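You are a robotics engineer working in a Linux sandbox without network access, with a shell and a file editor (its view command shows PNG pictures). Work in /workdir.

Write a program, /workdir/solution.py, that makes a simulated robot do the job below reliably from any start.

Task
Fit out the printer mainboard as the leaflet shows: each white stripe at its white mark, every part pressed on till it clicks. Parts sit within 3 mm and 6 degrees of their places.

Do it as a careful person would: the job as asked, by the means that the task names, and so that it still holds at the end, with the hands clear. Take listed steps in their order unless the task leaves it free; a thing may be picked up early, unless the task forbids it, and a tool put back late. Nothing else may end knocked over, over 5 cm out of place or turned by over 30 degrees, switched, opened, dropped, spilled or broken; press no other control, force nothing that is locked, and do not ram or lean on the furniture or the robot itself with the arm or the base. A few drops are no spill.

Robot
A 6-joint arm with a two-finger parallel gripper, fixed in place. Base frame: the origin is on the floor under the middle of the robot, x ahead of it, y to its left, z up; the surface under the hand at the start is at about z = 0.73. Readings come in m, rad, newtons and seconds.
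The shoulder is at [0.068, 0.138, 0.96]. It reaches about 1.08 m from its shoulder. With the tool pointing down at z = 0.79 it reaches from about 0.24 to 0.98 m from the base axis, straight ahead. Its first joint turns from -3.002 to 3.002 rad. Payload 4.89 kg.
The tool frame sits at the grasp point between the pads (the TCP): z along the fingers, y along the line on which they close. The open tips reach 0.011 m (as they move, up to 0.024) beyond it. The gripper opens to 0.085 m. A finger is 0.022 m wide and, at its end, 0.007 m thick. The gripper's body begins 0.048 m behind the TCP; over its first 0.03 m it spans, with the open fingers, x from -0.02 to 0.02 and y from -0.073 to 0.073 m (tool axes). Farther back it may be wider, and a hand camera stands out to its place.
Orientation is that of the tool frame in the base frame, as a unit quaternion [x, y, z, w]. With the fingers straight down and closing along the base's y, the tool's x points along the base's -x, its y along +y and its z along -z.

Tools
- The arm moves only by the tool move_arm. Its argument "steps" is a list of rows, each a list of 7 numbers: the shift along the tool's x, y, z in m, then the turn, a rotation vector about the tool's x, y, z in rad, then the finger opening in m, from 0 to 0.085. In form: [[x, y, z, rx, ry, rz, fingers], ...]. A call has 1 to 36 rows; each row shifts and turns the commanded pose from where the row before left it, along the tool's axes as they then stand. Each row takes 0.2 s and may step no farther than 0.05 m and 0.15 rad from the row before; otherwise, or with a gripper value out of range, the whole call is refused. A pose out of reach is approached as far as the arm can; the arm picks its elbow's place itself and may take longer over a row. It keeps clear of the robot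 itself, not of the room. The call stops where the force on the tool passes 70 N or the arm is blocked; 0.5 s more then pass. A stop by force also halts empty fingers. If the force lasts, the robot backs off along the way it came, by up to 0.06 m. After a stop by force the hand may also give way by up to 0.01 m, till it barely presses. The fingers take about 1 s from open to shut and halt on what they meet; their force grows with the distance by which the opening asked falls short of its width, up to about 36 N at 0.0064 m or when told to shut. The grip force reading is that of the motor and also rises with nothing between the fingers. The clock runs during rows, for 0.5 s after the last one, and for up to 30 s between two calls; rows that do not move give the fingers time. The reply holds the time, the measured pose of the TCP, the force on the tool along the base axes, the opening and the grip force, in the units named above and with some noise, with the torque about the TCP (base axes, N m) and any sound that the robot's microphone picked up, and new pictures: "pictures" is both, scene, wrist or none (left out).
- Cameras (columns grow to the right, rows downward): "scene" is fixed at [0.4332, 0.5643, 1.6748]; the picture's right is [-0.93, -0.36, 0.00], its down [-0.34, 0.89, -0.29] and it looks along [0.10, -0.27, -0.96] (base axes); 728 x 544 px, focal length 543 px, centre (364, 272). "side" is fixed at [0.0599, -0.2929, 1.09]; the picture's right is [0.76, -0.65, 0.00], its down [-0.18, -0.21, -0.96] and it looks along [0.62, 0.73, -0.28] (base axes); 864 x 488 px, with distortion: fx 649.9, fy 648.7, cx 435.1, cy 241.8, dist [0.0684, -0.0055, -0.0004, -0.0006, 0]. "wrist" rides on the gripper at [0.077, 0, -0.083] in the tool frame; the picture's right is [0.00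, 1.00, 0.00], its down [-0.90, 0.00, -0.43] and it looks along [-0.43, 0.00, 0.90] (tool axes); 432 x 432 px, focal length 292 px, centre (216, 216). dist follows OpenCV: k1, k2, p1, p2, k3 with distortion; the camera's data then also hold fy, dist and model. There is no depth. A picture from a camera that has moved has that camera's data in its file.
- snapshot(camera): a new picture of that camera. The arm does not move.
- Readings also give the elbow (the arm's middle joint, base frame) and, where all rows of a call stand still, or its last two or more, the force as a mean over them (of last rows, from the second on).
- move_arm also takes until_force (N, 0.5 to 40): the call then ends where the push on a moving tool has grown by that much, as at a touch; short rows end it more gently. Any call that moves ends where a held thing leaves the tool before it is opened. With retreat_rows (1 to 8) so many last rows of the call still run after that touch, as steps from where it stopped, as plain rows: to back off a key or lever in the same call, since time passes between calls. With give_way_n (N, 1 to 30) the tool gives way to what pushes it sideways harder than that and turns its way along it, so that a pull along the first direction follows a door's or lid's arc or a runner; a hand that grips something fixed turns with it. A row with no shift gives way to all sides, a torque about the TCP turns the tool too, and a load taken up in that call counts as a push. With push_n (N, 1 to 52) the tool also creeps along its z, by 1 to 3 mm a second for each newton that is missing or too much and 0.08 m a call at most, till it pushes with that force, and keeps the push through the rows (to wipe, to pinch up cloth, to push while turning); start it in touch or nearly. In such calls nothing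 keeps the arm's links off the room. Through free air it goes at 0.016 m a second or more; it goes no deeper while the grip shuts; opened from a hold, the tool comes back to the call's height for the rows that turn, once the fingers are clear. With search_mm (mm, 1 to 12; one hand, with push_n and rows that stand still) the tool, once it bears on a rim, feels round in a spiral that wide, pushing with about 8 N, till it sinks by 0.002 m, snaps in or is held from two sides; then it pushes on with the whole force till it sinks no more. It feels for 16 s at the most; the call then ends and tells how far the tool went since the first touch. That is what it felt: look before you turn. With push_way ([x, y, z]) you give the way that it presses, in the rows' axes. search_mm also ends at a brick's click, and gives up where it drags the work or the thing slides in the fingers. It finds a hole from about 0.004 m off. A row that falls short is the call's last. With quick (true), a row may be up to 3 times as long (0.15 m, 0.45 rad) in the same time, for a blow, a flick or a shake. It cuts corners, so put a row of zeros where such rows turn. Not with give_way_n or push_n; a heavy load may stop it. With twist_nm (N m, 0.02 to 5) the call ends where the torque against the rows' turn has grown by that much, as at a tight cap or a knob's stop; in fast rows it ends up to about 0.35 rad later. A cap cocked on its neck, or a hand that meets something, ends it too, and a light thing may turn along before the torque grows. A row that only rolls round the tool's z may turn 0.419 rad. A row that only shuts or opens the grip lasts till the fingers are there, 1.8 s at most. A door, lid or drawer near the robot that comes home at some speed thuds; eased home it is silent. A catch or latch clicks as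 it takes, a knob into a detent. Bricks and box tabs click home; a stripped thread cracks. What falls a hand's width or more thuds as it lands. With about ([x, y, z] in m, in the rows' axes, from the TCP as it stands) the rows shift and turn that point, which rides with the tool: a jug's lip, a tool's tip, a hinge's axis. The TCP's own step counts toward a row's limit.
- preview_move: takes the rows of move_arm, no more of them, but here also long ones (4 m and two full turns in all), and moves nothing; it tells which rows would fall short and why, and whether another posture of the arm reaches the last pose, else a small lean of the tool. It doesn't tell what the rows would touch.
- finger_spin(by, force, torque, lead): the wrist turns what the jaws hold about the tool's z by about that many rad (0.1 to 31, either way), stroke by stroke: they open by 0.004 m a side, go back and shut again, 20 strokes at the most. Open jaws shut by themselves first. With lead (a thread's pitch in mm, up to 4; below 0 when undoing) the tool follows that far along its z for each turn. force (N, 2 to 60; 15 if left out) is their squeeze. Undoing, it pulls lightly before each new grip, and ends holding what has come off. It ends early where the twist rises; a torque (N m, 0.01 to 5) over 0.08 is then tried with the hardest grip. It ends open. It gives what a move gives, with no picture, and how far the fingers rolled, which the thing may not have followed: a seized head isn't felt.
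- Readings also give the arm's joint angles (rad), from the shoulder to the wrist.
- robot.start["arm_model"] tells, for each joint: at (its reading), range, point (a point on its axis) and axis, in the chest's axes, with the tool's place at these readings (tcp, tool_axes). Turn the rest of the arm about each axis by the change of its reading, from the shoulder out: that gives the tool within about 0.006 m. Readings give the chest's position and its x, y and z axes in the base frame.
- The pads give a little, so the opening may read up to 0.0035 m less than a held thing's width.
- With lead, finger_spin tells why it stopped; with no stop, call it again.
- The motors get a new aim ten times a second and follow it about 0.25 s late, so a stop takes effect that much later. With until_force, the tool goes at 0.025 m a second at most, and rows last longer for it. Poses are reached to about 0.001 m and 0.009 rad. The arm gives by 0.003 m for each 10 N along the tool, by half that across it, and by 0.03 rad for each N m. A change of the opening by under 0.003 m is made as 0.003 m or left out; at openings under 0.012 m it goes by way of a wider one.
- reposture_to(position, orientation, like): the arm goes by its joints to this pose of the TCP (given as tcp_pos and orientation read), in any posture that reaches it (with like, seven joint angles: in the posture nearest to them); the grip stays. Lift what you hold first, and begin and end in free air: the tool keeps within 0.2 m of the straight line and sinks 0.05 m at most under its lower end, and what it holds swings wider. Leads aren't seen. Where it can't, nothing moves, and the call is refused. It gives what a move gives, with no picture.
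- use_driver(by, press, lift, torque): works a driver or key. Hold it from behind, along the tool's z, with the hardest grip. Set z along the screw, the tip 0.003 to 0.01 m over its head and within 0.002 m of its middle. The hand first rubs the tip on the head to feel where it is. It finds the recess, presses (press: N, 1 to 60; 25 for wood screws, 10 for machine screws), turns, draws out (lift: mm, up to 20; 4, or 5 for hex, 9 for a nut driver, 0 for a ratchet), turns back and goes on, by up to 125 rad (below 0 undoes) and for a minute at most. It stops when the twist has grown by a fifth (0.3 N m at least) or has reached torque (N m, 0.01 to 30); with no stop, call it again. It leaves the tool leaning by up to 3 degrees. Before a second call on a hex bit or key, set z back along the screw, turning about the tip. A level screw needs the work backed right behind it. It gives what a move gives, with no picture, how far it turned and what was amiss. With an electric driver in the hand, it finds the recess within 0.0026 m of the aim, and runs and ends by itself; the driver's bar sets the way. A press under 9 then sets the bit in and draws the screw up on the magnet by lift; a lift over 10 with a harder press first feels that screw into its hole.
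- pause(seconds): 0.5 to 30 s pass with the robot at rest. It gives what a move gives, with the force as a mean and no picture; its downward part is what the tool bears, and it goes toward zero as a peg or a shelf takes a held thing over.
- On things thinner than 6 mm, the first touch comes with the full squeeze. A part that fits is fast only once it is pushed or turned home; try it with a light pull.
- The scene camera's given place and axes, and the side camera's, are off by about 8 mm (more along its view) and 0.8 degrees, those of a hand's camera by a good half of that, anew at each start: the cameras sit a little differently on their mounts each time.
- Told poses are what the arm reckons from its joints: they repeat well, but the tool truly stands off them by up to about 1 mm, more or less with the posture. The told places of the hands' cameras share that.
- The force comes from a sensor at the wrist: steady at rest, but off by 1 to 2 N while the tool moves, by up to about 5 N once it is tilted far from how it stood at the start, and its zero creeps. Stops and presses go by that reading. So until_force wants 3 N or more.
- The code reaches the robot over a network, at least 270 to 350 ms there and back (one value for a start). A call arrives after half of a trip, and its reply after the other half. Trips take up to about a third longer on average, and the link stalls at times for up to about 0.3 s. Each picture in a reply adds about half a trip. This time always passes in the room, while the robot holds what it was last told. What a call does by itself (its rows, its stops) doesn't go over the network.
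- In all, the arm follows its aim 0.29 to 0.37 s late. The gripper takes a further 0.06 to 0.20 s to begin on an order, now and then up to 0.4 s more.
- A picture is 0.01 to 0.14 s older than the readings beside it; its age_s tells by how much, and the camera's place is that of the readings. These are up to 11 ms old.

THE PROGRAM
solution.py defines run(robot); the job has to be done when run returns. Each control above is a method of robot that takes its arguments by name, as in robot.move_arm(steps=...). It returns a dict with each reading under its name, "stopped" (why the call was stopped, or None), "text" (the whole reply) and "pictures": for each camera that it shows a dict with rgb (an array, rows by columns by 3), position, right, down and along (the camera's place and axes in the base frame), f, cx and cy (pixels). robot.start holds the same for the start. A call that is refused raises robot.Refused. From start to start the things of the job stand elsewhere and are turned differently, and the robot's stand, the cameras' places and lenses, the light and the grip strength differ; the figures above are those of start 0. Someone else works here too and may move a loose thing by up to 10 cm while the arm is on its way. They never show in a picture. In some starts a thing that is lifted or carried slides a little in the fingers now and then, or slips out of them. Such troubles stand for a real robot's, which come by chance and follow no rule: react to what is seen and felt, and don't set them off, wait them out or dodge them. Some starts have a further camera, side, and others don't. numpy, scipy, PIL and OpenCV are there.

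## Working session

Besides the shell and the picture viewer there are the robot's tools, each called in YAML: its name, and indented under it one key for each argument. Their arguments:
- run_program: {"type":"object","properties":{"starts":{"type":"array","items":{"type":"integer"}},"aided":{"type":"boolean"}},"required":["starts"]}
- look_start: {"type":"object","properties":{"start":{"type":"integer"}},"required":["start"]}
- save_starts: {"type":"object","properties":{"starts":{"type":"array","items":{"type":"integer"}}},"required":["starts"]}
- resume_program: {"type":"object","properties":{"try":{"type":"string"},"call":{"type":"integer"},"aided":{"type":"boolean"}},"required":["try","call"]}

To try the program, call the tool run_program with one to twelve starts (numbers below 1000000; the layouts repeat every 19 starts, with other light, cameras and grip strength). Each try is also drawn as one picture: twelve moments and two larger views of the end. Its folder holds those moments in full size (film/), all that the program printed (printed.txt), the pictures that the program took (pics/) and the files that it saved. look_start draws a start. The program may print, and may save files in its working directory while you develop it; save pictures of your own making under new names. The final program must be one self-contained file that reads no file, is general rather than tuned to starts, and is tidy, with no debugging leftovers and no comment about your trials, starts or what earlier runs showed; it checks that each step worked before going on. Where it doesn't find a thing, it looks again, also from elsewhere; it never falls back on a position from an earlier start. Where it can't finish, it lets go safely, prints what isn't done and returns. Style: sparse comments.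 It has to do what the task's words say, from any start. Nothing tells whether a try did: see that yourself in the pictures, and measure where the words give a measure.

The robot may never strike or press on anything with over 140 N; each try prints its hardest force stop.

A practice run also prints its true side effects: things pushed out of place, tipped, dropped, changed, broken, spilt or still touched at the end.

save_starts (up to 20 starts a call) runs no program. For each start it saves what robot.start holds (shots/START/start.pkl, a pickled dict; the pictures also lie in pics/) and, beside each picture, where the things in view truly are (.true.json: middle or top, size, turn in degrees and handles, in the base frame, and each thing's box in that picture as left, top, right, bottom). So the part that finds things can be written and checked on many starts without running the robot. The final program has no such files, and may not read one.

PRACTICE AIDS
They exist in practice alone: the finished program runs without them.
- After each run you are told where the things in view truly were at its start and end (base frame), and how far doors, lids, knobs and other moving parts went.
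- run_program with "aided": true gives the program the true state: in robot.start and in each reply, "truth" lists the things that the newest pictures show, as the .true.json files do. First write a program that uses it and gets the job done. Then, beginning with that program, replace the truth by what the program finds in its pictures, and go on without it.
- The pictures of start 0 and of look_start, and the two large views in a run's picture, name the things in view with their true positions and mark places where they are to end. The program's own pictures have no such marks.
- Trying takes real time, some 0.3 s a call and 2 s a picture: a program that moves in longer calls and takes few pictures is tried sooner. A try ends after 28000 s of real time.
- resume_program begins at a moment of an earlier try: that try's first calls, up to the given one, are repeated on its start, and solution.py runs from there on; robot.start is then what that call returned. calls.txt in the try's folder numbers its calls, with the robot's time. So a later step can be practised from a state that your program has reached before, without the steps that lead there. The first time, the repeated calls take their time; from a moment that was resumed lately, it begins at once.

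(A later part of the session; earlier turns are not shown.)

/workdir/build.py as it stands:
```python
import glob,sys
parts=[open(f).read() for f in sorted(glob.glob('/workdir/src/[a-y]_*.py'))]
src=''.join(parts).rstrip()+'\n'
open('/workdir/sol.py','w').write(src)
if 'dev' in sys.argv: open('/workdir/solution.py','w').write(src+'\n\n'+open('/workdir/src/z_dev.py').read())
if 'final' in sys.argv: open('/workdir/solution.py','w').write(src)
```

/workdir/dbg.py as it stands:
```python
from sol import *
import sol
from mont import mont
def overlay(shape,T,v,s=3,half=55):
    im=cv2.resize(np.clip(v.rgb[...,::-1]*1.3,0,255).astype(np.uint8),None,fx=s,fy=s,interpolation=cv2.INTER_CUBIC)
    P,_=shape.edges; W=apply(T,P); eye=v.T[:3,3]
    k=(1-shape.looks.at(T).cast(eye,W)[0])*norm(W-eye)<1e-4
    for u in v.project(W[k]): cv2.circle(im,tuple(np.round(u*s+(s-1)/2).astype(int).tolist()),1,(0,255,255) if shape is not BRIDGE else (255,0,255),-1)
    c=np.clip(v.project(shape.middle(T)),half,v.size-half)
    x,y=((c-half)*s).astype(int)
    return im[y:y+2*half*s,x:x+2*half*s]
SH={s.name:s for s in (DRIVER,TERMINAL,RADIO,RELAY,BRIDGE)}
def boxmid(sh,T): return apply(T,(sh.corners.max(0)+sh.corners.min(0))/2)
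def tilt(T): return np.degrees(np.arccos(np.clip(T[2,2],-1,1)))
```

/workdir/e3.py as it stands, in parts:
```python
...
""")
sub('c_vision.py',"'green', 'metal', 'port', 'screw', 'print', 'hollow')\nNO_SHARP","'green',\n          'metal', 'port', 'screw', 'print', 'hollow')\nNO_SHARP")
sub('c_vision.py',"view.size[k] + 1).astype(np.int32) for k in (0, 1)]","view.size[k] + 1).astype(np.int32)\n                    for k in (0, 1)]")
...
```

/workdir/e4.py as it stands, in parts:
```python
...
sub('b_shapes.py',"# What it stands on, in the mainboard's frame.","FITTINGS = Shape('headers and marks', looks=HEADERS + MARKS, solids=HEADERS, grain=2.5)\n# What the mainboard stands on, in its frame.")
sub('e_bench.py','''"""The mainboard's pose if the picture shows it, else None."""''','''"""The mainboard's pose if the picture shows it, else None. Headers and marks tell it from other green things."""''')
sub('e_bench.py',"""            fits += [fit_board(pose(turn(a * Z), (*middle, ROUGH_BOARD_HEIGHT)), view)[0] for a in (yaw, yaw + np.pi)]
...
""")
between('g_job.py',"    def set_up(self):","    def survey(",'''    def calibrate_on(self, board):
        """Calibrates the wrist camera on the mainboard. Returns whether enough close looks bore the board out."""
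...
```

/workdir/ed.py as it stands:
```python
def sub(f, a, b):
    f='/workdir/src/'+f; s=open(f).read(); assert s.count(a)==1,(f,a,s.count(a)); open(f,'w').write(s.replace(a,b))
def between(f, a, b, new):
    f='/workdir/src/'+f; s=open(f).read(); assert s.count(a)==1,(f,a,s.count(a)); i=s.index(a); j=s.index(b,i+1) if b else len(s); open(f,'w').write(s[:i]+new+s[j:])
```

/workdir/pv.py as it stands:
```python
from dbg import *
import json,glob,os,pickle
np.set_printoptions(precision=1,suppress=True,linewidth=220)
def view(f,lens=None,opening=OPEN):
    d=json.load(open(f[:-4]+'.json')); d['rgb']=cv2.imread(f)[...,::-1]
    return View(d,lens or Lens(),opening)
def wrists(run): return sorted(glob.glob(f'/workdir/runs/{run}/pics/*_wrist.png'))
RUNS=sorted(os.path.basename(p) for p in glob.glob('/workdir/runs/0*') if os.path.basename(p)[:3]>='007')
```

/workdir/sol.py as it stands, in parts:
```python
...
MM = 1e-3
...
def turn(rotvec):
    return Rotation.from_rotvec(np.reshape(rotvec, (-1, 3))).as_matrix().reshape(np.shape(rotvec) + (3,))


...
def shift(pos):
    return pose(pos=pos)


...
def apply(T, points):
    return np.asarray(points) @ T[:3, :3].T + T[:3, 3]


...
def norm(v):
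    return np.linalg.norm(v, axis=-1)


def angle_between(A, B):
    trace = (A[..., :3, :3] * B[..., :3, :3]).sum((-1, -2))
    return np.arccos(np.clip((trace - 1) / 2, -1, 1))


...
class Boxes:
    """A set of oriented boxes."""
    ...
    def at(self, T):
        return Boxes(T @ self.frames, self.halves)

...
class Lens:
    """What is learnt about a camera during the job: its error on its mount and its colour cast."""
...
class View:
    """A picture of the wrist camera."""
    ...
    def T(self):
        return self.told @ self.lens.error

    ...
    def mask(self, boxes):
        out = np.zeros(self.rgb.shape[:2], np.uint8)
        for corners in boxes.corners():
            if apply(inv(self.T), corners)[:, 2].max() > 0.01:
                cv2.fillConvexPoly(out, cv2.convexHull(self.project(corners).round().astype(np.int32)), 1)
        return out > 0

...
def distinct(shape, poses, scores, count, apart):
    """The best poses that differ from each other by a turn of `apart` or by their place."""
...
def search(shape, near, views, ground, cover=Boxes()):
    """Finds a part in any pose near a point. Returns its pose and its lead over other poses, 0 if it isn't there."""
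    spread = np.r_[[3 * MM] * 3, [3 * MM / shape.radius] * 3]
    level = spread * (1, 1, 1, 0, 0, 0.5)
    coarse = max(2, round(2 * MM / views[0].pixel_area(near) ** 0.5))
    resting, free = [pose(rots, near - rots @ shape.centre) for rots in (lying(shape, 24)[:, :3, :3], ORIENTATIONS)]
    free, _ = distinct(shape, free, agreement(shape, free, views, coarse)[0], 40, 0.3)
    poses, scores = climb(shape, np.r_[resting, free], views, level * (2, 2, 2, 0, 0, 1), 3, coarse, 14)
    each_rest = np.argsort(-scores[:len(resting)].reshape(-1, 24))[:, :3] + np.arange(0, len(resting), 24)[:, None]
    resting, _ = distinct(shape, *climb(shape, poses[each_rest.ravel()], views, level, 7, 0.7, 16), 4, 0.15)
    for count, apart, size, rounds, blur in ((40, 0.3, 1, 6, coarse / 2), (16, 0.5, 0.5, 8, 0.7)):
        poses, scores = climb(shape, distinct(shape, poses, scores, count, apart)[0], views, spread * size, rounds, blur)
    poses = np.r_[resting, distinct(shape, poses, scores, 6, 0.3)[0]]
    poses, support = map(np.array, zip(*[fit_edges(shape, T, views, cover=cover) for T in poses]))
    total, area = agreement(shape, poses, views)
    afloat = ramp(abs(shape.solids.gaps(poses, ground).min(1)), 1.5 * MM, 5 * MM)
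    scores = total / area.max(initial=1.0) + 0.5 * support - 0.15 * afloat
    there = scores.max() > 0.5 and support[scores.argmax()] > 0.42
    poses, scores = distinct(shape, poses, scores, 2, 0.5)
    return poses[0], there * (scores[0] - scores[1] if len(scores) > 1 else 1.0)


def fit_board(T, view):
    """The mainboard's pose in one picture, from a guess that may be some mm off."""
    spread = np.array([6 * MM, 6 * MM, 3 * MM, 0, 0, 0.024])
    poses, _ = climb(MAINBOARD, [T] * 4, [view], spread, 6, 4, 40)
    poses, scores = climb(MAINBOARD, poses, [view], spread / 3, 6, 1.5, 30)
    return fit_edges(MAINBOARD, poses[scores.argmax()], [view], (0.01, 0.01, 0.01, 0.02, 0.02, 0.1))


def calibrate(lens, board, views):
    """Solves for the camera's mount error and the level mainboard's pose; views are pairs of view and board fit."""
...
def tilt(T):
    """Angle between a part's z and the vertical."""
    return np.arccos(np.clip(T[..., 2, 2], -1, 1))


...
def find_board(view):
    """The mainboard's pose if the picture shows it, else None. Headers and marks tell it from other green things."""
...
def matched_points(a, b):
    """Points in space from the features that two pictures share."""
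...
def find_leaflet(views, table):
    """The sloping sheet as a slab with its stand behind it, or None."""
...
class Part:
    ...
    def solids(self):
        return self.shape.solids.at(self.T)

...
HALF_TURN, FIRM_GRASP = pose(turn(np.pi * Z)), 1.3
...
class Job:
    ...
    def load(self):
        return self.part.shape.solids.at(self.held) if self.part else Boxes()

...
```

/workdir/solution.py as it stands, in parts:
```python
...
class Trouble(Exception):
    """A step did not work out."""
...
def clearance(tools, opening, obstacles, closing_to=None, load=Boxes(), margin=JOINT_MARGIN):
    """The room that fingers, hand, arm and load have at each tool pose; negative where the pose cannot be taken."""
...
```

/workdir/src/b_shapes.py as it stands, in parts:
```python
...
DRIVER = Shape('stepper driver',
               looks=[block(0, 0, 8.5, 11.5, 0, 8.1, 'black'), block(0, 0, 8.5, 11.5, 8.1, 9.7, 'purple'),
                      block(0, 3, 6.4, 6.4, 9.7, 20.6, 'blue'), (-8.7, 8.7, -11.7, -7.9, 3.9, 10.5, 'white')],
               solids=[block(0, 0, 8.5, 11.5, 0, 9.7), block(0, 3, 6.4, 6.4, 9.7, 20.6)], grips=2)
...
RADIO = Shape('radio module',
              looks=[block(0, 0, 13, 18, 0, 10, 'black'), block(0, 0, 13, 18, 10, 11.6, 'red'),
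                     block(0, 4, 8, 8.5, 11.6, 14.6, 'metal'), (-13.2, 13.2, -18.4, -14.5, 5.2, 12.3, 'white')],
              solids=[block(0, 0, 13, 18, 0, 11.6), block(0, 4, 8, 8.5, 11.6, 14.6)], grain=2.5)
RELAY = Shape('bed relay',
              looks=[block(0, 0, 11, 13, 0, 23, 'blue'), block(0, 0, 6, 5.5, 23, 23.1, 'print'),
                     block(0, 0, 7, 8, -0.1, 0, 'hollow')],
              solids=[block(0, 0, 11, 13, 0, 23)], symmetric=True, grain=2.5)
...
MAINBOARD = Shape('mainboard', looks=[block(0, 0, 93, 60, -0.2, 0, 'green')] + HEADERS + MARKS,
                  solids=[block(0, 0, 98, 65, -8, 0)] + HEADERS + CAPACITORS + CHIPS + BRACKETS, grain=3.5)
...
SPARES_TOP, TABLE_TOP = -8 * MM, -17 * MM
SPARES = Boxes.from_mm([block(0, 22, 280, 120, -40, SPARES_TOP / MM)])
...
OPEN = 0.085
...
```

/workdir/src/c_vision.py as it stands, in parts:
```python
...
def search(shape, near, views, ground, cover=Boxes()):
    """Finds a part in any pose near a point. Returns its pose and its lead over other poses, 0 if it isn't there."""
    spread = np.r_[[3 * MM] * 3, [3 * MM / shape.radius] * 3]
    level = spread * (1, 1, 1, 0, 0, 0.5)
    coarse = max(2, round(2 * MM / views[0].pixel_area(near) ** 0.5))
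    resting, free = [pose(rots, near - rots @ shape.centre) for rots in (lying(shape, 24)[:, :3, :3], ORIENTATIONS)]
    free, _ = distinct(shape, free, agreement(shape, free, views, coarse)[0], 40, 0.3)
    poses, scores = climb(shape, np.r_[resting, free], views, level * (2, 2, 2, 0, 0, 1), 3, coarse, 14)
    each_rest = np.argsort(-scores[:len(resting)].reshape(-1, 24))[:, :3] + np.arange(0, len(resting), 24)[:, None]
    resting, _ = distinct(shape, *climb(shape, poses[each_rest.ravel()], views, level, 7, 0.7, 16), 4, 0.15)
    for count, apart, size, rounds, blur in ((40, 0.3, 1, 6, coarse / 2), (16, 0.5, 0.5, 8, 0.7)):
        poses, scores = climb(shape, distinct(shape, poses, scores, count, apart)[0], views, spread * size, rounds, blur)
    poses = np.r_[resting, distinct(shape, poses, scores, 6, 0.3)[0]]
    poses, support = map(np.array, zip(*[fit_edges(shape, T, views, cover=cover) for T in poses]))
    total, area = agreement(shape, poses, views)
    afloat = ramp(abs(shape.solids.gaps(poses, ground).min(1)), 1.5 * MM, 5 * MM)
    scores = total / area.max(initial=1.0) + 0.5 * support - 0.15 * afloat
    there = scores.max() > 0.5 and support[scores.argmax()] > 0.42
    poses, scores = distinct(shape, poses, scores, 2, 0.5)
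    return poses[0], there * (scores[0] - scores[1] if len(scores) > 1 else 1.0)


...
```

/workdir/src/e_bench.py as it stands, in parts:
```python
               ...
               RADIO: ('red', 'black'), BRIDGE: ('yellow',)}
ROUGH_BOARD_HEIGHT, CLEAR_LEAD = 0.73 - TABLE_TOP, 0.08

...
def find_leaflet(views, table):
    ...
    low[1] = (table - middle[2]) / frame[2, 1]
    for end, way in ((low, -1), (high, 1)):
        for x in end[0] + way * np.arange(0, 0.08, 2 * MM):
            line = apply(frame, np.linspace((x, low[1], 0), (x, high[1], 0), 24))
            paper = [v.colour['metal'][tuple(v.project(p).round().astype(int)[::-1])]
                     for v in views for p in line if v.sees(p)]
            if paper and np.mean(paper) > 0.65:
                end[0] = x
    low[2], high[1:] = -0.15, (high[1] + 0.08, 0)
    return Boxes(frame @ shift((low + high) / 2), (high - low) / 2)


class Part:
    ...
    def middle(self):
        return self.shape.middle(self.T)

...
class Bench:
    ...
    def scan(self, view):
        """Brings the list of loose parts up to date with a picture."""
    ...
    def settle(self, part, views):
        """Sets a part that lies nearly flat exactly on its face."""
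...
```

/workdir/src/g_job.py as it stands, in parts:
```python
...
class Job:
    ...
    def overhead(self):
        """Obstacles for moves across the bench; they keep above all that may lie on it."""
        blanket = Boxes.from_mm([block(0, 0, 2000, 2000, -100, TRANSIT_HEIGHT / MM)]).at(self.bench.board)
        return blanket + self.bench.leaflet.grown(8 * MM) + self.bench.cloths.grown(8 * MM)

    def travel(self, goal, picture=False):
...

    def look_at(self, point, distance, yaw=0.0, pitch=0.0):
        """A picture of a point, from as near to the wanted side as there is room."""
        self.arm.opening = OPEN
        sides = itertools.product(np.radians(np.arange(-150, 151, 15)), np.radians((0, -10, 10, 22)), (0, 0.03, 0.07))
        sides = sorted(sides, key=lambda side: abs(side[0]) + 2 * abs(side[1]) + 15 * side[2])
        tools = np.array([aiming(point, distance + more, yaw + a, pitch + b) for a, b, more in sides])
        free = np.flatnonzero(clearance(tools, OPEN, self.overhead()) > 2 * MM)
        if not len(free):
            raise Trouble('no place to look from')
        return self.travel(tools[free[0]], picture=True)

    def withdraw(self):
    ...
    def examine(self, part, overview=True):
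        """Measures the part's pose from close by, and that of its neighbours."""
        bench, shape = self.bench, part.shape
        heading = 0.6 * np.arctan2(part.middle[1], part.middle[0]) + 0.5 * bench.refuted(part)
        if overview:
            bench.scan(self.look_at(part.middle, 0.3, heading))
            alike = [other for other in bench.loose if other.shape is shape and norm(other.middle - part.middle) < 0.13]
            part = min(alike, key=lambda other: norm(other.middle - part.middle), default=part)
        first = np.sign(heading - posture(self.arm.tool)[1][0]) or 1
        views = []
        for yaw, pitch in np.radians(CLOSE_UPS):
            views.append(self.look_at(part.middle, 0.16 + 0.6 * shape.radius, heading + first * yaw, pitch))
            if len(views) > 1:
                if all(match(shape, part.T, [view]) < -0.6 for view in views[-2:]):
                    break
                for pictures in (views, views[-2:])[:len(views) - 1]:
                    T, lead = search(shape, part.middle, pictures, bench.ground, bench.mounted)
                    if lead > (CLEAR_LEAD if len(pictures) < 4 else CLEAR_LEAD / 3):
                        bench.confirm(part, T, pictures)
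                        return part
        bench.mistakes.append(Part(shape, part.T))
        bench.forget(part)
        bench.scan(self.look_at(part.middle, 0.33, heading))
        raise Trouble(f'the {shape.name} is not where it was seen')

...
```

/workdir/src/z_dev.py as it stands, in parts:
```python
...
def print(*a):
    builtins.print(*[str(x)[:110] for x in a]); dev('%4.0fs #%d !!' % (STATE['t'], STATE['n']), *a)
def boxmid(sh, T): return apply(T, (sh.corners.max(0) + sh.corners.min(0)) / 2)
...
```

View /workdir/m.png

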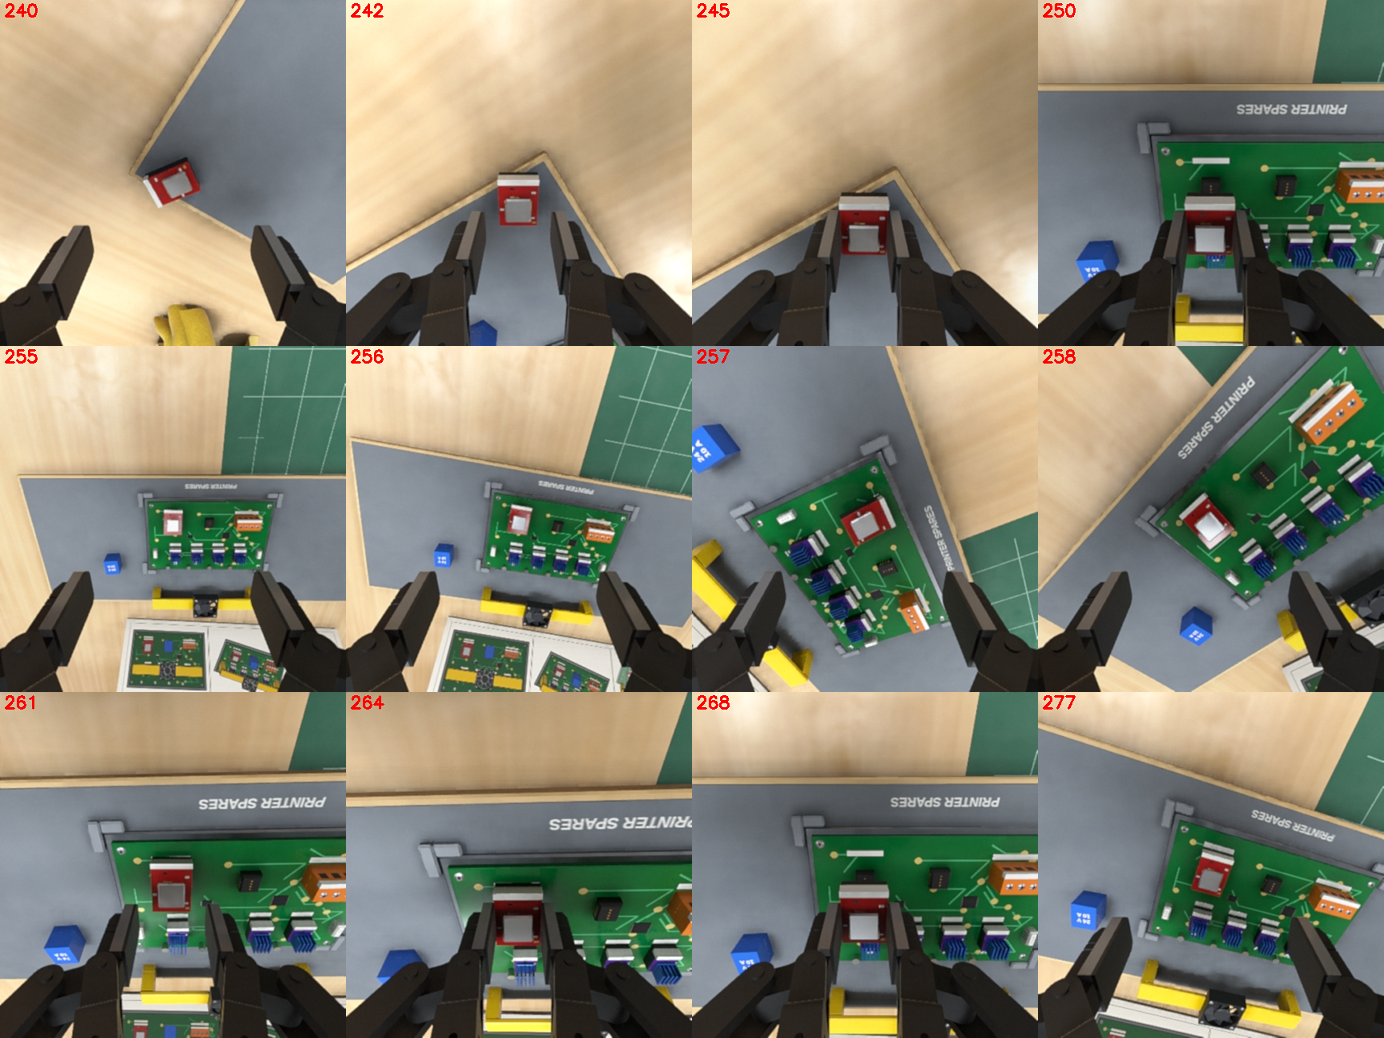

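```bash
cd /workdir && cat > t_setup.py <<'E'
from pv import *
import sys
from multiprocessing import Pool
TRUTH={}
for k in range(19):
    d={}
    for f in glob.glob(f'shots/{k}/pics/*.true.json'):
        t=json.load(open(f))
        for x in (t if isinstance(t,list) else t.get('things',t)):
            if x['name']!='stepper driver': d[x['name']]=x
    TRUTH[k]=d
def degrade(rng,level):
    s,g,c,n=rng.uniform(0.3,0.9)*level,np.exp(rng.uniform(-.25,.25)*level),1+rng.uniform(-.06,.06,3)*level,rng.uniform(0,4)*level
    def f(im):
        if not level: return im
        return np.clip(cv2.GaussianBlur(im.astype(np.float32),(0,0),s)*g*c+rng.normal(size=im.shape)*n,0,255).astype(np.uint8)
    return f,'blur%.1f gain%.2f cast%s noise%.1f'%(s,g,(c*100-100).round(),n)
def aview(f,lens,aug):
    d=json.load(open(f[:-4]+'.json')); d['rgb']=aug(cv2.imread(f)[...,::-1]); return View(d,lens,OPEN)
def one(a):
    run,level,seed=a; start=int(run.split('start')[1]); tr=TRUTH[start%19]
    aug,txt=degrade(np.random.default_rng(seed+start),level); lens=Lens(); fs=wrists(run)
    v=aview(fs[1],lens,aug); board=find_board(v)
    if board is None: return run,txt,'NOBOARD'
    tb=np.array(tr['printer mainboard']['centre'])
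    if norm(board[:2,3]-tb[:2])>0.02 or board[1,0]>-0.9: return run,txt,'WRONGBOARD'
    if start==502846: return run,txt,'board ok'
    around = v.mask(SPARES.at(board)) & ~v.mask(MAINBOARD.solids.at(board)) & ~v.hidden
    grey=np.median(v.rgb[around],0); lens.cast=grey/grey.mean(); fits=[]; sup=[]
    for f in fs[2:7]:
        v=aview(f,lens,aug); T,s=fit_board(fits[0][1] if fits else board,v); sup.append(s)
        if s>0.4: fits.append((v,T))
    if len(fits)<3: return run,txt,'NOCAL %s'%np.round(sup,2).tolist()
    board=calibrate(lens,fits[0][1],fits)
    views=[aview(f,lens,aug) for f in fs[7:9]]
    P=matched_points(*views); n=(P[:,2]>board[2,3]+TABLE_TOP+0.02).sum()
    L=find_leaflet(views,board[2,3]+TABLE_TOP); tl=tr['mainboard leaflet']
    if not L: return run,txt,'NOLEAF n%d'%n
    F=L.frames[0]; foot=apply(F,L.halves[0]*(0,-1,1)); yaw=np.radians(tl['yaw']); R=turn(yaw*Z)
    rel=R.T@(foot-np.array(tl['centre']))*1e3
    return run,txt,(min(sup),norm(board[:3,3]-tb)*1e3,n,rel[0],rel[1],L.halves[0][0]*2e3,np.degrees(np.arccos(F[2,2])),(np.degrees(np.arctan2(F[1,0],F[0,0]))-tl['yaw']+90)%180-90)
if __name__=='__main__':
    level=float(sys.argv[1]); R=Pool(2).map(one,[(r,level,int(sys.argv[2])) for r in RUNS if r>='008' and len(wrists(r))>9],1)
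    for r in R:
        if isinstance(r[2],str): print(r)
    A=np.array([r[2] for r in R if not isinstance(r[2],str)])
    for name,col in zip('minsup boarderr npts leaf_x leaf_y width slope dyaw'.split(),A.T): print(name,np.percentile(col,[0,10,50,90,100]).round(2).tolist())
E
time python3 t_setup.py 0 0; time python3 t_setup.py 1 0
```

```text
multiprocessing.pool.RemoteTraceback: 
"""
Traceback (most recent call last):
  File "/workdir/t_setup.py", line 25, in one
    tb=np.array(tr['printer mainboard']['centre'])
                ~~^^^^^^^^^^^^^^^^^^^^^
KeyError: 'printer mainboard'
"""

The above exception was the direct cause of the following exception:

Traceback (most recent call last):
  File "/workdir/t_setup.py", line 43, in <module>
    level=float(sys.argv[1]); R=Pool(2).map(one,[(r,level,int(sys.argv[2])) for r in RUNS if r>='008' and len(wrists(r))>9],1)
                                ~~~~~~~~~~~^^^^^^^^^^^^^^^^^^^^^^^^^^^^^^^^^^^^^^^^^^^^^^^^^^^^^^^^^^^^^^^^^^^^^^^^^^^^^^^^^^^
KeyError: 'printer mainboard'

real	1m15.449s
user	2m18.021s
sys	0m2.369s
multiprocessing.pool.RemoteTraceback: 
"""
Traceback (most recent call last):
  File "/workdir/t_setup.py", line 25, in one
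    tb=np.array(tr['printer mainboard']['centre'])
                ~~^^^^^^^^^^^^^^^^^^^^^
KeyError: 'printer mainboard'
"""

The above exception was the direct cause of the following exception:

Traceback (most recent call last):
  File "/workdir/t_setup.py", line 43, in <module>
    level=float(sys.argv[1]); R=Pool(2).map(one,[(r,level,int(sys.argv[2])) for r in RUNS if r>='008' and len(wrists(r))>9],1)
                                ~~~~~~~~~~~^^^^^^^^^^^^^^^^^^^^^^^^^^^^^^^^^^^^^^^^^^^^^^^^^^^^^^^^^^^^^^^^^^^^^^^^^^^^^^^^^^^
KeyError: 'printer mainboard'

real	1m15.429s
user	2m21.359s
sys	0m2.480s
```

```bash
cd /workdir && python3 - <<'E'
s=open('t_setup.py').read()
s=s.replace("def degrade(","""if not os.path.exists('lay.pkl'):
    for r in RUNS:
        k=int(r.split('start')[1])%19
        if os.path.exists(f'runs/{r}/log.pkl'):
            for _,_,rep in pickle.load(open(f'runs/{r}/log.pkl','rb'))[0][:16]:
                for x in rep.get('truth',[]):
                    if x['name'] in('printer mainboard','mainboard leaflet'): TRUTH[k].setdefault(x['name'],x)
    pickle.dump(TRUTH,open('lay.pkl','wb'))
TRUTH=pickle.load(open('lay.pkl','rb'))
OK={k for k in TRUTH if {'printer mainboard','mainboard leaflet'}<=set(TRUTH[k])}
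def degrade(""",1).replace("if r>='008' and len(wrists(r))>9]","if r>='008' and len(wrists(r))>9 and int(r.split('start')[1])%19 in OK]").replace("    for r in R:\n","    print(len(R),'runs',len(OK),'layouts')\n    for r in R:\n")
open('t_setup.py','w').write(s)
E
python3 t_setup.py 0 0 2>&1 | tail -20; python3 t_setup.py 1 0 2>&1 | tail -30
```

```text
48 runs 19 layouts
('011_start502846', 'blur0.0 gain1.00 cast[0. 0. 0.] noise0.0', 'board ok')
minsup [0.59, 0.66, 0.71, 0.75, 0.78]
boarderr [0.32, 0.5, 0.96, 1.7, 2.14]
npts [97.0, 113.4, 177.0, 267.0, 407.0]
leaf_x [-2.24, -1.4, 0.34, 1.65, 28.77]
leaf_y [-103.06, -101.62, -99.84, -97.97, -95.45]
width [363.41, 419.74, 421.64, 423.78, 540.05]
slope [59.51, 59.75, 60.07, 60.33, 60.41]
dyaw [-0.98, -0.52, 0.08, 0.7, 1.88]
48 runs 19 layouts
('011_start502846', 'blur0.8 gain0.79 cast[-6.  3. -2.] noise2.2', 'board ok')
minsup [0.53, 0.59, 0.67, 0.73, 0.77]
boarderr [0.31, 0.53, 1.06, 1.69, 2.14]
npts [133.0, 160.2, 209.0, 294.2, 378.0]
leaf_x [-11.27, -1.82, -0.1, 2.13, 27.81]
leaf_y [-102.88, -101.24, -99.89, -98.35, -95.93]
width [417.75, 420.47, 421.86, 494.35, 536.22]
slope [59.58, 59.74, 60.02, 60.25, 60.35]
dyaw [-1.1, -0.64, 0.01, 0.74, 1.23]
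```

```bash
cd /workdir && cat > e5.py <<'E'
from ed import *
sub('e_bench.py',"ROUGH_BOARD_HEIGHT, CLEAR_LEAD = 0.73 - TABLE_TOP, 0.08","ROUGH_BOARD_HEIGHT, LEAFLET_WIDTH, CLEAR_LEAD = 0.73 - TABLE_TOP, 0.42, 0.08")
sub('e_bench.py',"""    low[2], high[1:] = -0.15, (high[1] + 0.08, 0)
    return Boxes(frame @ shift((low + high) / 2), (high - low) / 2)
""","""    low[2], high[1:] = -0.15, (high[1] + 0.08, 0)
    unseen = max(LEAFLET_WIDTH - (high[0] - low[0]), 0)
    return Boxes(frame @ shift((low + high) / 2), (high - low) / 2 + unseen * X)
""")
E
python3 e5.py && python3 build.py && cat > t_deg.py <<'E'
from lg import *
import glob,sys,os,time
from t_setup import degrade
from multiprocessing import Pool
def one(run):
    LOG,views,bench=load(run); EV=pickle.load(open(f'runs/{run}/ev.pkl','rb')); rng=np.random.default_rng(1); out=[]
    aug,txt=degrade(np.random.default_rng(int(sys.argv[3])+int(run.split('start')[1])),float(sys.argv[2]))
    for v in views.values(): v.rgb=aug(v.rgb.astype(np.uint8)).astype(np.float32)
    v=views[1]; b=bench.board; around=v.mask(SPARES.at(b))&~v.mask(MAINBOARD.solids.at(b))&~v.hidden; g=np.median(v.rgb[around],0); v.lens.cast=g/g.mean()
    tb=[t for _,_,r in LOG for t in r.get('truth',[]) if t['name']=='printer mainboard'][0]; off=bench.board[:3,3]-tb['centre']
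    for k in range(9,15): bench.scan(views[k])
    T={(t['name'],tuple(np.round(t['centre'],3))) for k in (12,13,14) for t in LOG[k-1][2]['truth'] if t['name'] in SH}
    miss=[n[:3] for n,c in T if not any(p.shape.name==n and norm(p.middle-c)<0.02 for p in bench.loose)]
    note='%s %s loose %d missed %s'%(run,txt,len(bench.loose),miss)
    for e in EV:
        if e[0]!='exam': continue
        sh=SH[e[2]]; vs=[views[k] for k in (e[1]-1,e[1]) if k in views]
        if len(vs)<2: continue
        t=min([t for t in LOG[e[1]-1][2]['truth'] if t['name']==e[2]],key=lambda t:norm(t['centre']-sh.middle(e[3])))
        cover=sum((SH[n].solids.at(T) for n,T in e[5]),Boxes())
        T,lead=search(sh,sh.middle(e[3])+rng.normal(size=3)*2.5*MM,vs,bench.ground,cover)
        p=Part(sh,T); bench.settle(p,vs); T=p.T
        ang=min(angle_between(T,e[3]@w) for w in (np.eye(4),HALF_TURN)[:1+sh.symmetric])
        out.append((run,e[1],e[2][:3],lead,tilt(T)-t['tilt'],norm(boxmid(sh,T)-off-t['centre'])*1e3,np.degrees(ang),t['tilt']))
        for v in vs: v.maps.clear(); v.__dict__.pop('colour',0)
    return note,out
if __name__=='__main__':
    runs=[r for r in sorted(os.path.basename(p) for p in glob.glob('runs/'+sys.argv[1]+'*')) if os.path.exists(f'runs/{r}/ev.pkl')]
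    R=[]
    for note,out in Pool(2).map(one,runs,1):
        print(note); R+=out
        for r in out:
            if r[3]<0.1 or abs(r[4])>3 or r[5]>2 or r[6]>8: print('   %d %s lead %.2f dtilt %.1f err %.1f dang %.0f t%s'%r[1:])
    for n in set(r[2] for r in R): a=np.array([r[3:] for r in R if r[2]==n],float); print(n,len(a),'lead min %.2f med %.2f'%(a[:,0].min(),np.median(a[:,0])),'err %.2f'%(a[:,2].mean()))
E
time python3 t_deg.py 008 1 0 2>&1 | tail -50
```

```text
008_start14 blur0.8 gain0.93 cast[2. 4. 2.] noise2.2 loose 8 missed []
   207 ter lead 0.05 dtilt 0.0 err 0.5 dang 0 t90
008_start16 blur0.6 gain0.97 cast[-5. -2.  1.] noise0.1 loose 8 missed []
   93 ste lead 0.00 dtilt -0.0 err 0.4 dang 0 t180
   268 bed lead 0.07 dtilt -0.0 err 0.6 dang 0 t180
008_start20 blur0.5 gain0.98 cast[-5.  0. -1.] noise0.3 loose 8 missed []
008_start24 blur0.5 gain0.95 cast[1. 0. 1.] noise2.3 loose 8 missed []
008_start27 blur0.7 gain0.91 cast[-5. -2.  5.] noise3.2 loose 8 missed []
008_start28 blur0.8 gain1.21 cast[ 3. -6. -5.] noise1.3 loose 8 missed []
008_start3 blur0.4 gain0.88 cast[ 4.  1. -5.] noise1.7 loose 8 missed []
   154 ste lead 0.00 dtilt -5.8 err 0.8 dang 178 t180
008_start32 blur0.4 gain1.04 cast[-1. -2.  2.] noise3.9 loose 8 missed []
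008_start33 blur0.6 gain1.03 cast[ 5. -3.  1.] noise1.4 loose 8 missed []
008_start35 blur0.5 gain0.98 cast[ 5.  5. -5.] noise0.0 loose 8 missed ['fan']
   150 ste lead 0.00 dtilt -0.0 err 0.4 dang 0 t180
008_start36 blur0.4 gain0.95 cast[ 5. -1.  2.] noise2.0 loose 9 missed []
008_start37 blur0.7 gain1.08 cast[-5.  2. -2.] noise1.8 loose 8 missed []
ter 17 lead min 0.05 med 0.47 err 0.60
ste 116 lead min 0.00 med 0.40 err 0.64
rad 14 lead min 0.53 med 0.62 err 0.45
fan 17 lead min 0.31 med 0.48 err 0.60
bed 15 lead min 0.07 med 0.23 err 0.61
real	4m27.372s
user	8m26.297s
sys	0m6.522s
```

```bash
cd /workdir && cat > t_there.py <<'E'
from lg import *
import glob,sys,os,inspect
from t_setup import degrade
from multiprocessing import Pool
src=inspect.getsource(sol.search).replace("    poses, scores = distinct(shape, poses, scores, 2, 0.5)\n","    info = scores.max(), support[scores.argmax()]\n    poses, scores = distinct(shape, poses, scores, 2, 0.5)\n").replace("there * (scores[0] - scores[1] if len(scores) > 1 else 1.0)","(scores[0] - scores[1] if len(scores) > 1 else 1.0), info")
exec(src)
def one(run):
    out=[]
    for level in (0,1):
        LOG,views,bench=load(run); EV=pickle.load(open(f'runs/{run}/ev.pkl','rb')); rng=np.random.default_rng(1)
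        aug,txt=degrade(np.random.default_rng(int(run.split('start')[1])),level)
        for v in views.values(): v.rgb=aug(v.rgb.astype(np.uint8)).astype(np.float32)
        v=views[1]; b=bench.board; around=v.mask(SPARES.at(b))&~v.mask(MAINBOARD.solids.at(b))&~v.hidden; g=np.median(v.rgb[around],0); v.lens.cast=g/g.mean()
        first=True
        for e in EV:
            if e[0]!='exam' or e[2][:3]!='ste': continue
            sh=SH[e[2]]; vs=[views[k] for k in (e[1]-1,e[1]) if k in views]
            if len(vs)<2: continue
            if first and not level:
                first=False
                for d in ((0.03,0,0),(-0.02,0.025,0)):
                    T,lead,info=search(sh,sh.middle(e[3])+d,vs,bench.ground)
                    if norm(sh.middle(T)-sh.middle(e[3]))>0.008: out.append((run,e[1],'empty',lead,*info,0))
            if tilt(e[3])<135: continue
            T,lead,info=search(sh,sh.middle(e[3])+rng.normal(size=3)*2.5*MM,vs,bench.ground)
            out.append((run,e[1],level,lead,*info,np.degrees(angle_between(T,e[3]))))
    return out
if __name__=='__main__':
    runs=[r for r in sorted(os.path.basename(p) for p in glob.glob('runs/00[78]*')) if os.path.exists(f'runs/{r}/ev.pkl')]
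    R=sum(Pool(2).map(one,runs,1),[])
    for r in R:
        if r[2]!='empty': print('%s %d L%s lead %.2f score %.2f sup %.2f ang %.0f'%r)
    E=np.array([r[3:6] for r in R if r[2]=='empty']); print('empty',len(E),np.round(E[np.argsort(-E[:,1])[:6]],2).tolist())
E
time python3 t_there.py 2>&1 | tail -40
```

```text
007_start12 212 L0 lead 0.22 score 1.07 sup 0.76 ang 3
007_start12 212 L1 lead 0.25 score 1.06 sup 0.76 ang 3
007_start3 293 L0 lead 0.21 score 0.93 sup 0.52 ang 1
007_start3 293 L1 lead 0.28 score 0.91 sup 0.48 ang 2
008_start16 93 L0 lead 0.25 score 1.01 sup 0.56 ang 0
008_start16 93 L1 lead 0.19 score 0.89 sup 0.37 ang 0
008_start3 154 L0 lead 0.09 score 0.92 sup 0.48 ang 1
008_start3 154 L1 lead 0.10 score 0.89 sup 0.41 ang 0
008_start32 127 L0 lead 0.15 score 0.92 sup 0.50 ang 1
008_start32 127 L1 lead 0.15 score 0.89 sup 0.46 ang 1
008_start35 150 L0 lead 0.15 score 0.94 sup 0.46 ang 1
008_start35 150 L1 lead 0.14 score 0.94 sup 0.41 ang 1
empty 1 [[0.35, 1.17, 0.78]]
real	1m10.777s
user	2m9.052s
sys	0m5.042s
```

```bash
cd /workdir && cat > t_false.py <<'E'
from t_there import *
def one(run):
    out=[]
    LOG,views,bench=load(run); EV=pickle.load(open(f'runs/{run}/ev.pkl','rb')); seen=set()
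    for e in EV:
        if e[0]!='exam': continue
        sh=SH[e[2]]; vs=[views[k] for k in (e[1]-1,e[1]) if k in views]; key=(e[2],round(tilt(e[3])/90))
        if len(vs)<2 or key in seen: continue
        seen.add(key); mid=sh.middle(e[3])
        tests={'ste':[RELAY,RADIO],'bed':[DRIVER],'rad':[DRIVER],'fan':[DRIVER,RADIO],'ter':[]}[e[2][:3]]
        for o in tests:
            T,lead,info=search(o,mid,vs,bench.ground); out.append((o.name[:3]+'@'+e[2][:3]+str(key[1]),lead,*info))
        for v in vs: v.maps.clear(); v.__dict__.pop('colour',0)
    return out
if __name__=='__main__':
    runs=[r for r in sorted(os.path.basename(p) for p in glob.glob('runs/008*')) if os.path.exists(f'runs/{r}/ev.pkl')]
    R=sum(Pool(2).map(one,runs,1),[])
    for k in sorted({r[0] for r in R}):
        A=np.array([r[1:] for r in R if r[0]==k]); print(k,len(A),'lead,score,sup:',np.round(A[np.argsort(-A[:,1]-A[:,2])[:4]],2).tolist())
E
time python3 t_false.py 2>&1 | tail -30
```

```text
bed@ste0 12 lead,score,sup: [[0.09, -0.17, 0.17], [0.04, -0.2, 0.19], [0.03, -0.23, 0.2], [0.05, -0.22, 0.18]]
bed@ste1 12 lead,score,sup: [[0.2, -0.08, 0.2], [0.02, -0.12, 0.18], [0.06, -0.23, 0.26], [0.04, -0.19, 0.2]]
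bed@ste2 4 lead,score,sup: [[0.03, -0.33, 0.05], [0.04, -0.38, 0.04], [0.03, -0.48, 0.06], [0.02, -0.48, 0.05]]
rad@fan0 12 lead,score,sup: [[0.13, 0.99, 0.63], [0.14, 0.93, 0.62], [0.09, 0.92, 0.53], [0.14, 0.93, 0.51]]
rad@fan1 2 lead,score,sup: [[0.02, 0.49, 0.31], [0.01, 0.47, 0.31]]
rad@ste0 12 lead,score,sup: [[0.04, -0.23, 0.2], [0.02, -0.25, 0.13], [0.07, -0.23, 0.11], [0.01, -0.22, 0.1]]
rad@ste1 12 lead,score,sup: [[0.05, 0.35, 0.45], [0.08, 0.29, 0.33], [0.03, 0.16, 0.25], [0.05, 0.13, 0.24]]
rad@ste2 4 lead,score,sup: [[0.02, 0.52, 0.34], [0.17, 0.41, 0.21], [0.03, 0.34, 0.27], [0.02, 0.31, 0.27]]
ste@bed0 12 lead,score,sup: [[0.12, 0.47, 0.24], [0.09, 0.4, 0.19], [0.17, 0.44, 0.14], [0.03, 0.4, 0.19]]
ste@bed1 1 lead,score,sup: [[0.01, 0.46, 0.15]]
ste@bed2 1 lead,score,sup: [[0.02, 0.3, 0.16]]
ste@fan0 12 lead,score,sup: [[0.1, 0.75, 0.39], [0.04, 0.75, 0.39], [0.05, 0.71, 0.42], [0.07, 0.73, 0.39]]
ste@fan1 2 lead,score,sup: [[0.29, 0.78, 0.6], [0.03, 0.64, 0.43]]
ste@rad0 12 lead,score,sup: [[0.06, -0.23, 0.39], [0.17, -0.07, 0.23], [0.2, -0.08, 0.18], [0.22, -0.11, 0.21]]
real	1m22.457s
user	2m37.718s
sys	0m1.473s
```

```bash
cd /workdir && cat > e6.py <<'E'
from ed import *
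sub('c_vision.py',"    there = scores.max() > 0.5 and support[scores.argmax()] > 0.42\n","    there = scores.max() > 0.5 and support[scores.argmax()] > (0.3 if scores.max() > 0.82 else 0.42)\n")
sub('g_job.py','''    def look_at(self, point, distance, yaw=0.0, pitch=0.0):
        """A picture of a point, from as near to the wanted side as there is room."""
''','''    def look_at(self, point, distance, yaw=0.0, pitch=0.0, unlike=()):
        """A picture of a point, from as near to the wanted side as there is room and unlike the given views."""
''')
sub('g_job.py',"""        free = np.flatnonzero(clearance(tools, OPEN, self.overhead()) > 2 * MM)
        if not len(free):
            raise Trouble('no place to look from')
        return self.travel(tools[free[0]], picture=True)
""","""        free = clearance(tools, OPEN, self.overhead()) > 2 * MM
        if not free.any():
            raise Trouble('no place to look from')
        new = np.all([angle_between(tools, view.tool) > 0.5 for view in unlike], 0)
        return self.travel(tools[np.argmax(free * (1 + new))], picture=True)
""")
sub('g_job.py',"heading + first * yaw, pitch))","heading + first * yaw, pitch, views))")
E
python3 e6.py && python3 build.py final && python3 t_unused.py | head -4 && python3 -c "
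import numpy as np
free=np.array([False,True,True,True]); print(np.argmax(free*(1+np.all([],0))), np.argmax(free*(1+np.all([np.array([1,0,0,1])>0],0))))
import random; r=random.Random(5); S=[]
for k in range(38):
    S.append(r.randrange(100,52000)*19+(k*7+11)%19)
print(S,[s%19 for s in S])"; sed -n '/def calibrate_on/,/def survey/p;/^def run/,$p' solution.py
```

```text
unused def run
undefined set()
lines 1537 longest [120, 120, 120, 121, 121, 121, 122, 122, 122, 122, 122, 123]
["# The leaflet's steps in their order, with each part's place on the mainboard.", '# What the mainboard stands on, in its frame.', "tool: np.ndarray  # in the part's frame", "# The part in the fingers, its pose in the tool's frame, the grasp, and how it is to lie if put down.", '# Moving about', '# Finding things', '# Handling']
1 3
[777529, 319978, 925553, 448337, 861632, 923199, 813804, 661887, 38010, 581702, 968112, 312011, 809989, 66469, 197215, 142863, 464844, 585976, 308925, 476018, 678983, 128864, 716560, 312361, 18229, 912357, 271760, 510122, 349921, 228613, 955370, 486818, 200628, 950641, 91468, 174695, 771340, 770739] [11, 18, 6, 13, 1, 8, 15, 3, 10, 17, 5, 12, 0, 7, 14, 2, 9, 16, 4, 11, 18, 6, 13, 1, 8, 15, 3, 10, 17, 5, 12, 0, 7, 14, 2, 9, 16, 4]
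    def calibrate_on(self, board):
        """Calibrates the wrist camera on the mainboard. Returns whether enough close looks bore the board out."""
        arm, fits = self.arm, []
        self.bench = Bench(board)
        around = arm.view.mask(SPARES.at(board)) & ~arm.view.mask(MAINBOARD.solids.at(board)) & ~arm.view.hidden
        grey = np.median(arm.view.rgb[around], 0)
        arm.lens.cast = grey / grey.mean()
        for distance, yaw, pitch in BOARD_VIEWS:
            view = self.look_at(board[:3, 3], distance, *np.radians((yaw, pitch)))
            T, support = fit_board(fits[0][1] if fits else board, view)
            if support > 0.4:
                fits.append((view, T))
            if len(fits) == 5:
                self.bench.board = calibrate(arm.lens, fits[0][1], fits)
                return True
        return False

    def locate_board(self):
        for place in LOOKOUTS:
            self.arm.go(pose(DOWN, place), picture=True)
            board = find_board(self.arm.view)
            if board is not None and self.calibrate_on(board):
                return
        raise Trouble('the mainboard was not found')

    def locate_leaflet(self):
        """Measures the leaflet's stand, to keep clear of it."""
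        board, views = self.bench.board, []
        for place in LEAFLET_VIEWS:
            views.append(self.travel(pose(turn(-0.4 * Y) @ DOWN, apply(board, place)), picture=True))
            if len(views) > 1 and (leaflet := find_leaflet(views, board[2, 3] + TABLE_TOP)):
                self.bench.leaflet = leaflet
                return
        raise Trouble('the leaflet could not be made out')

    def survey(self):
def run(robot):
    job = Job(robot)
    try:
        job.locate_board()
        job.locate_leaflet()
        job.survey()
        for shape, x, y in PLACES:
            job.fit(shape, job.bench.board @ shift((x * MM, y * MM, 0)))
        print('All parts are pressed on.')
    except Exception as trouble:
        left = PLACES[len(job.bench.fitted):] if job.bench else PLACES
        print(f'Stopped: {trouble}. Not fitted:', ', '.join(shape.name for shape, _, _ in left))
    if job.bench:
        job.stand_clear()
```

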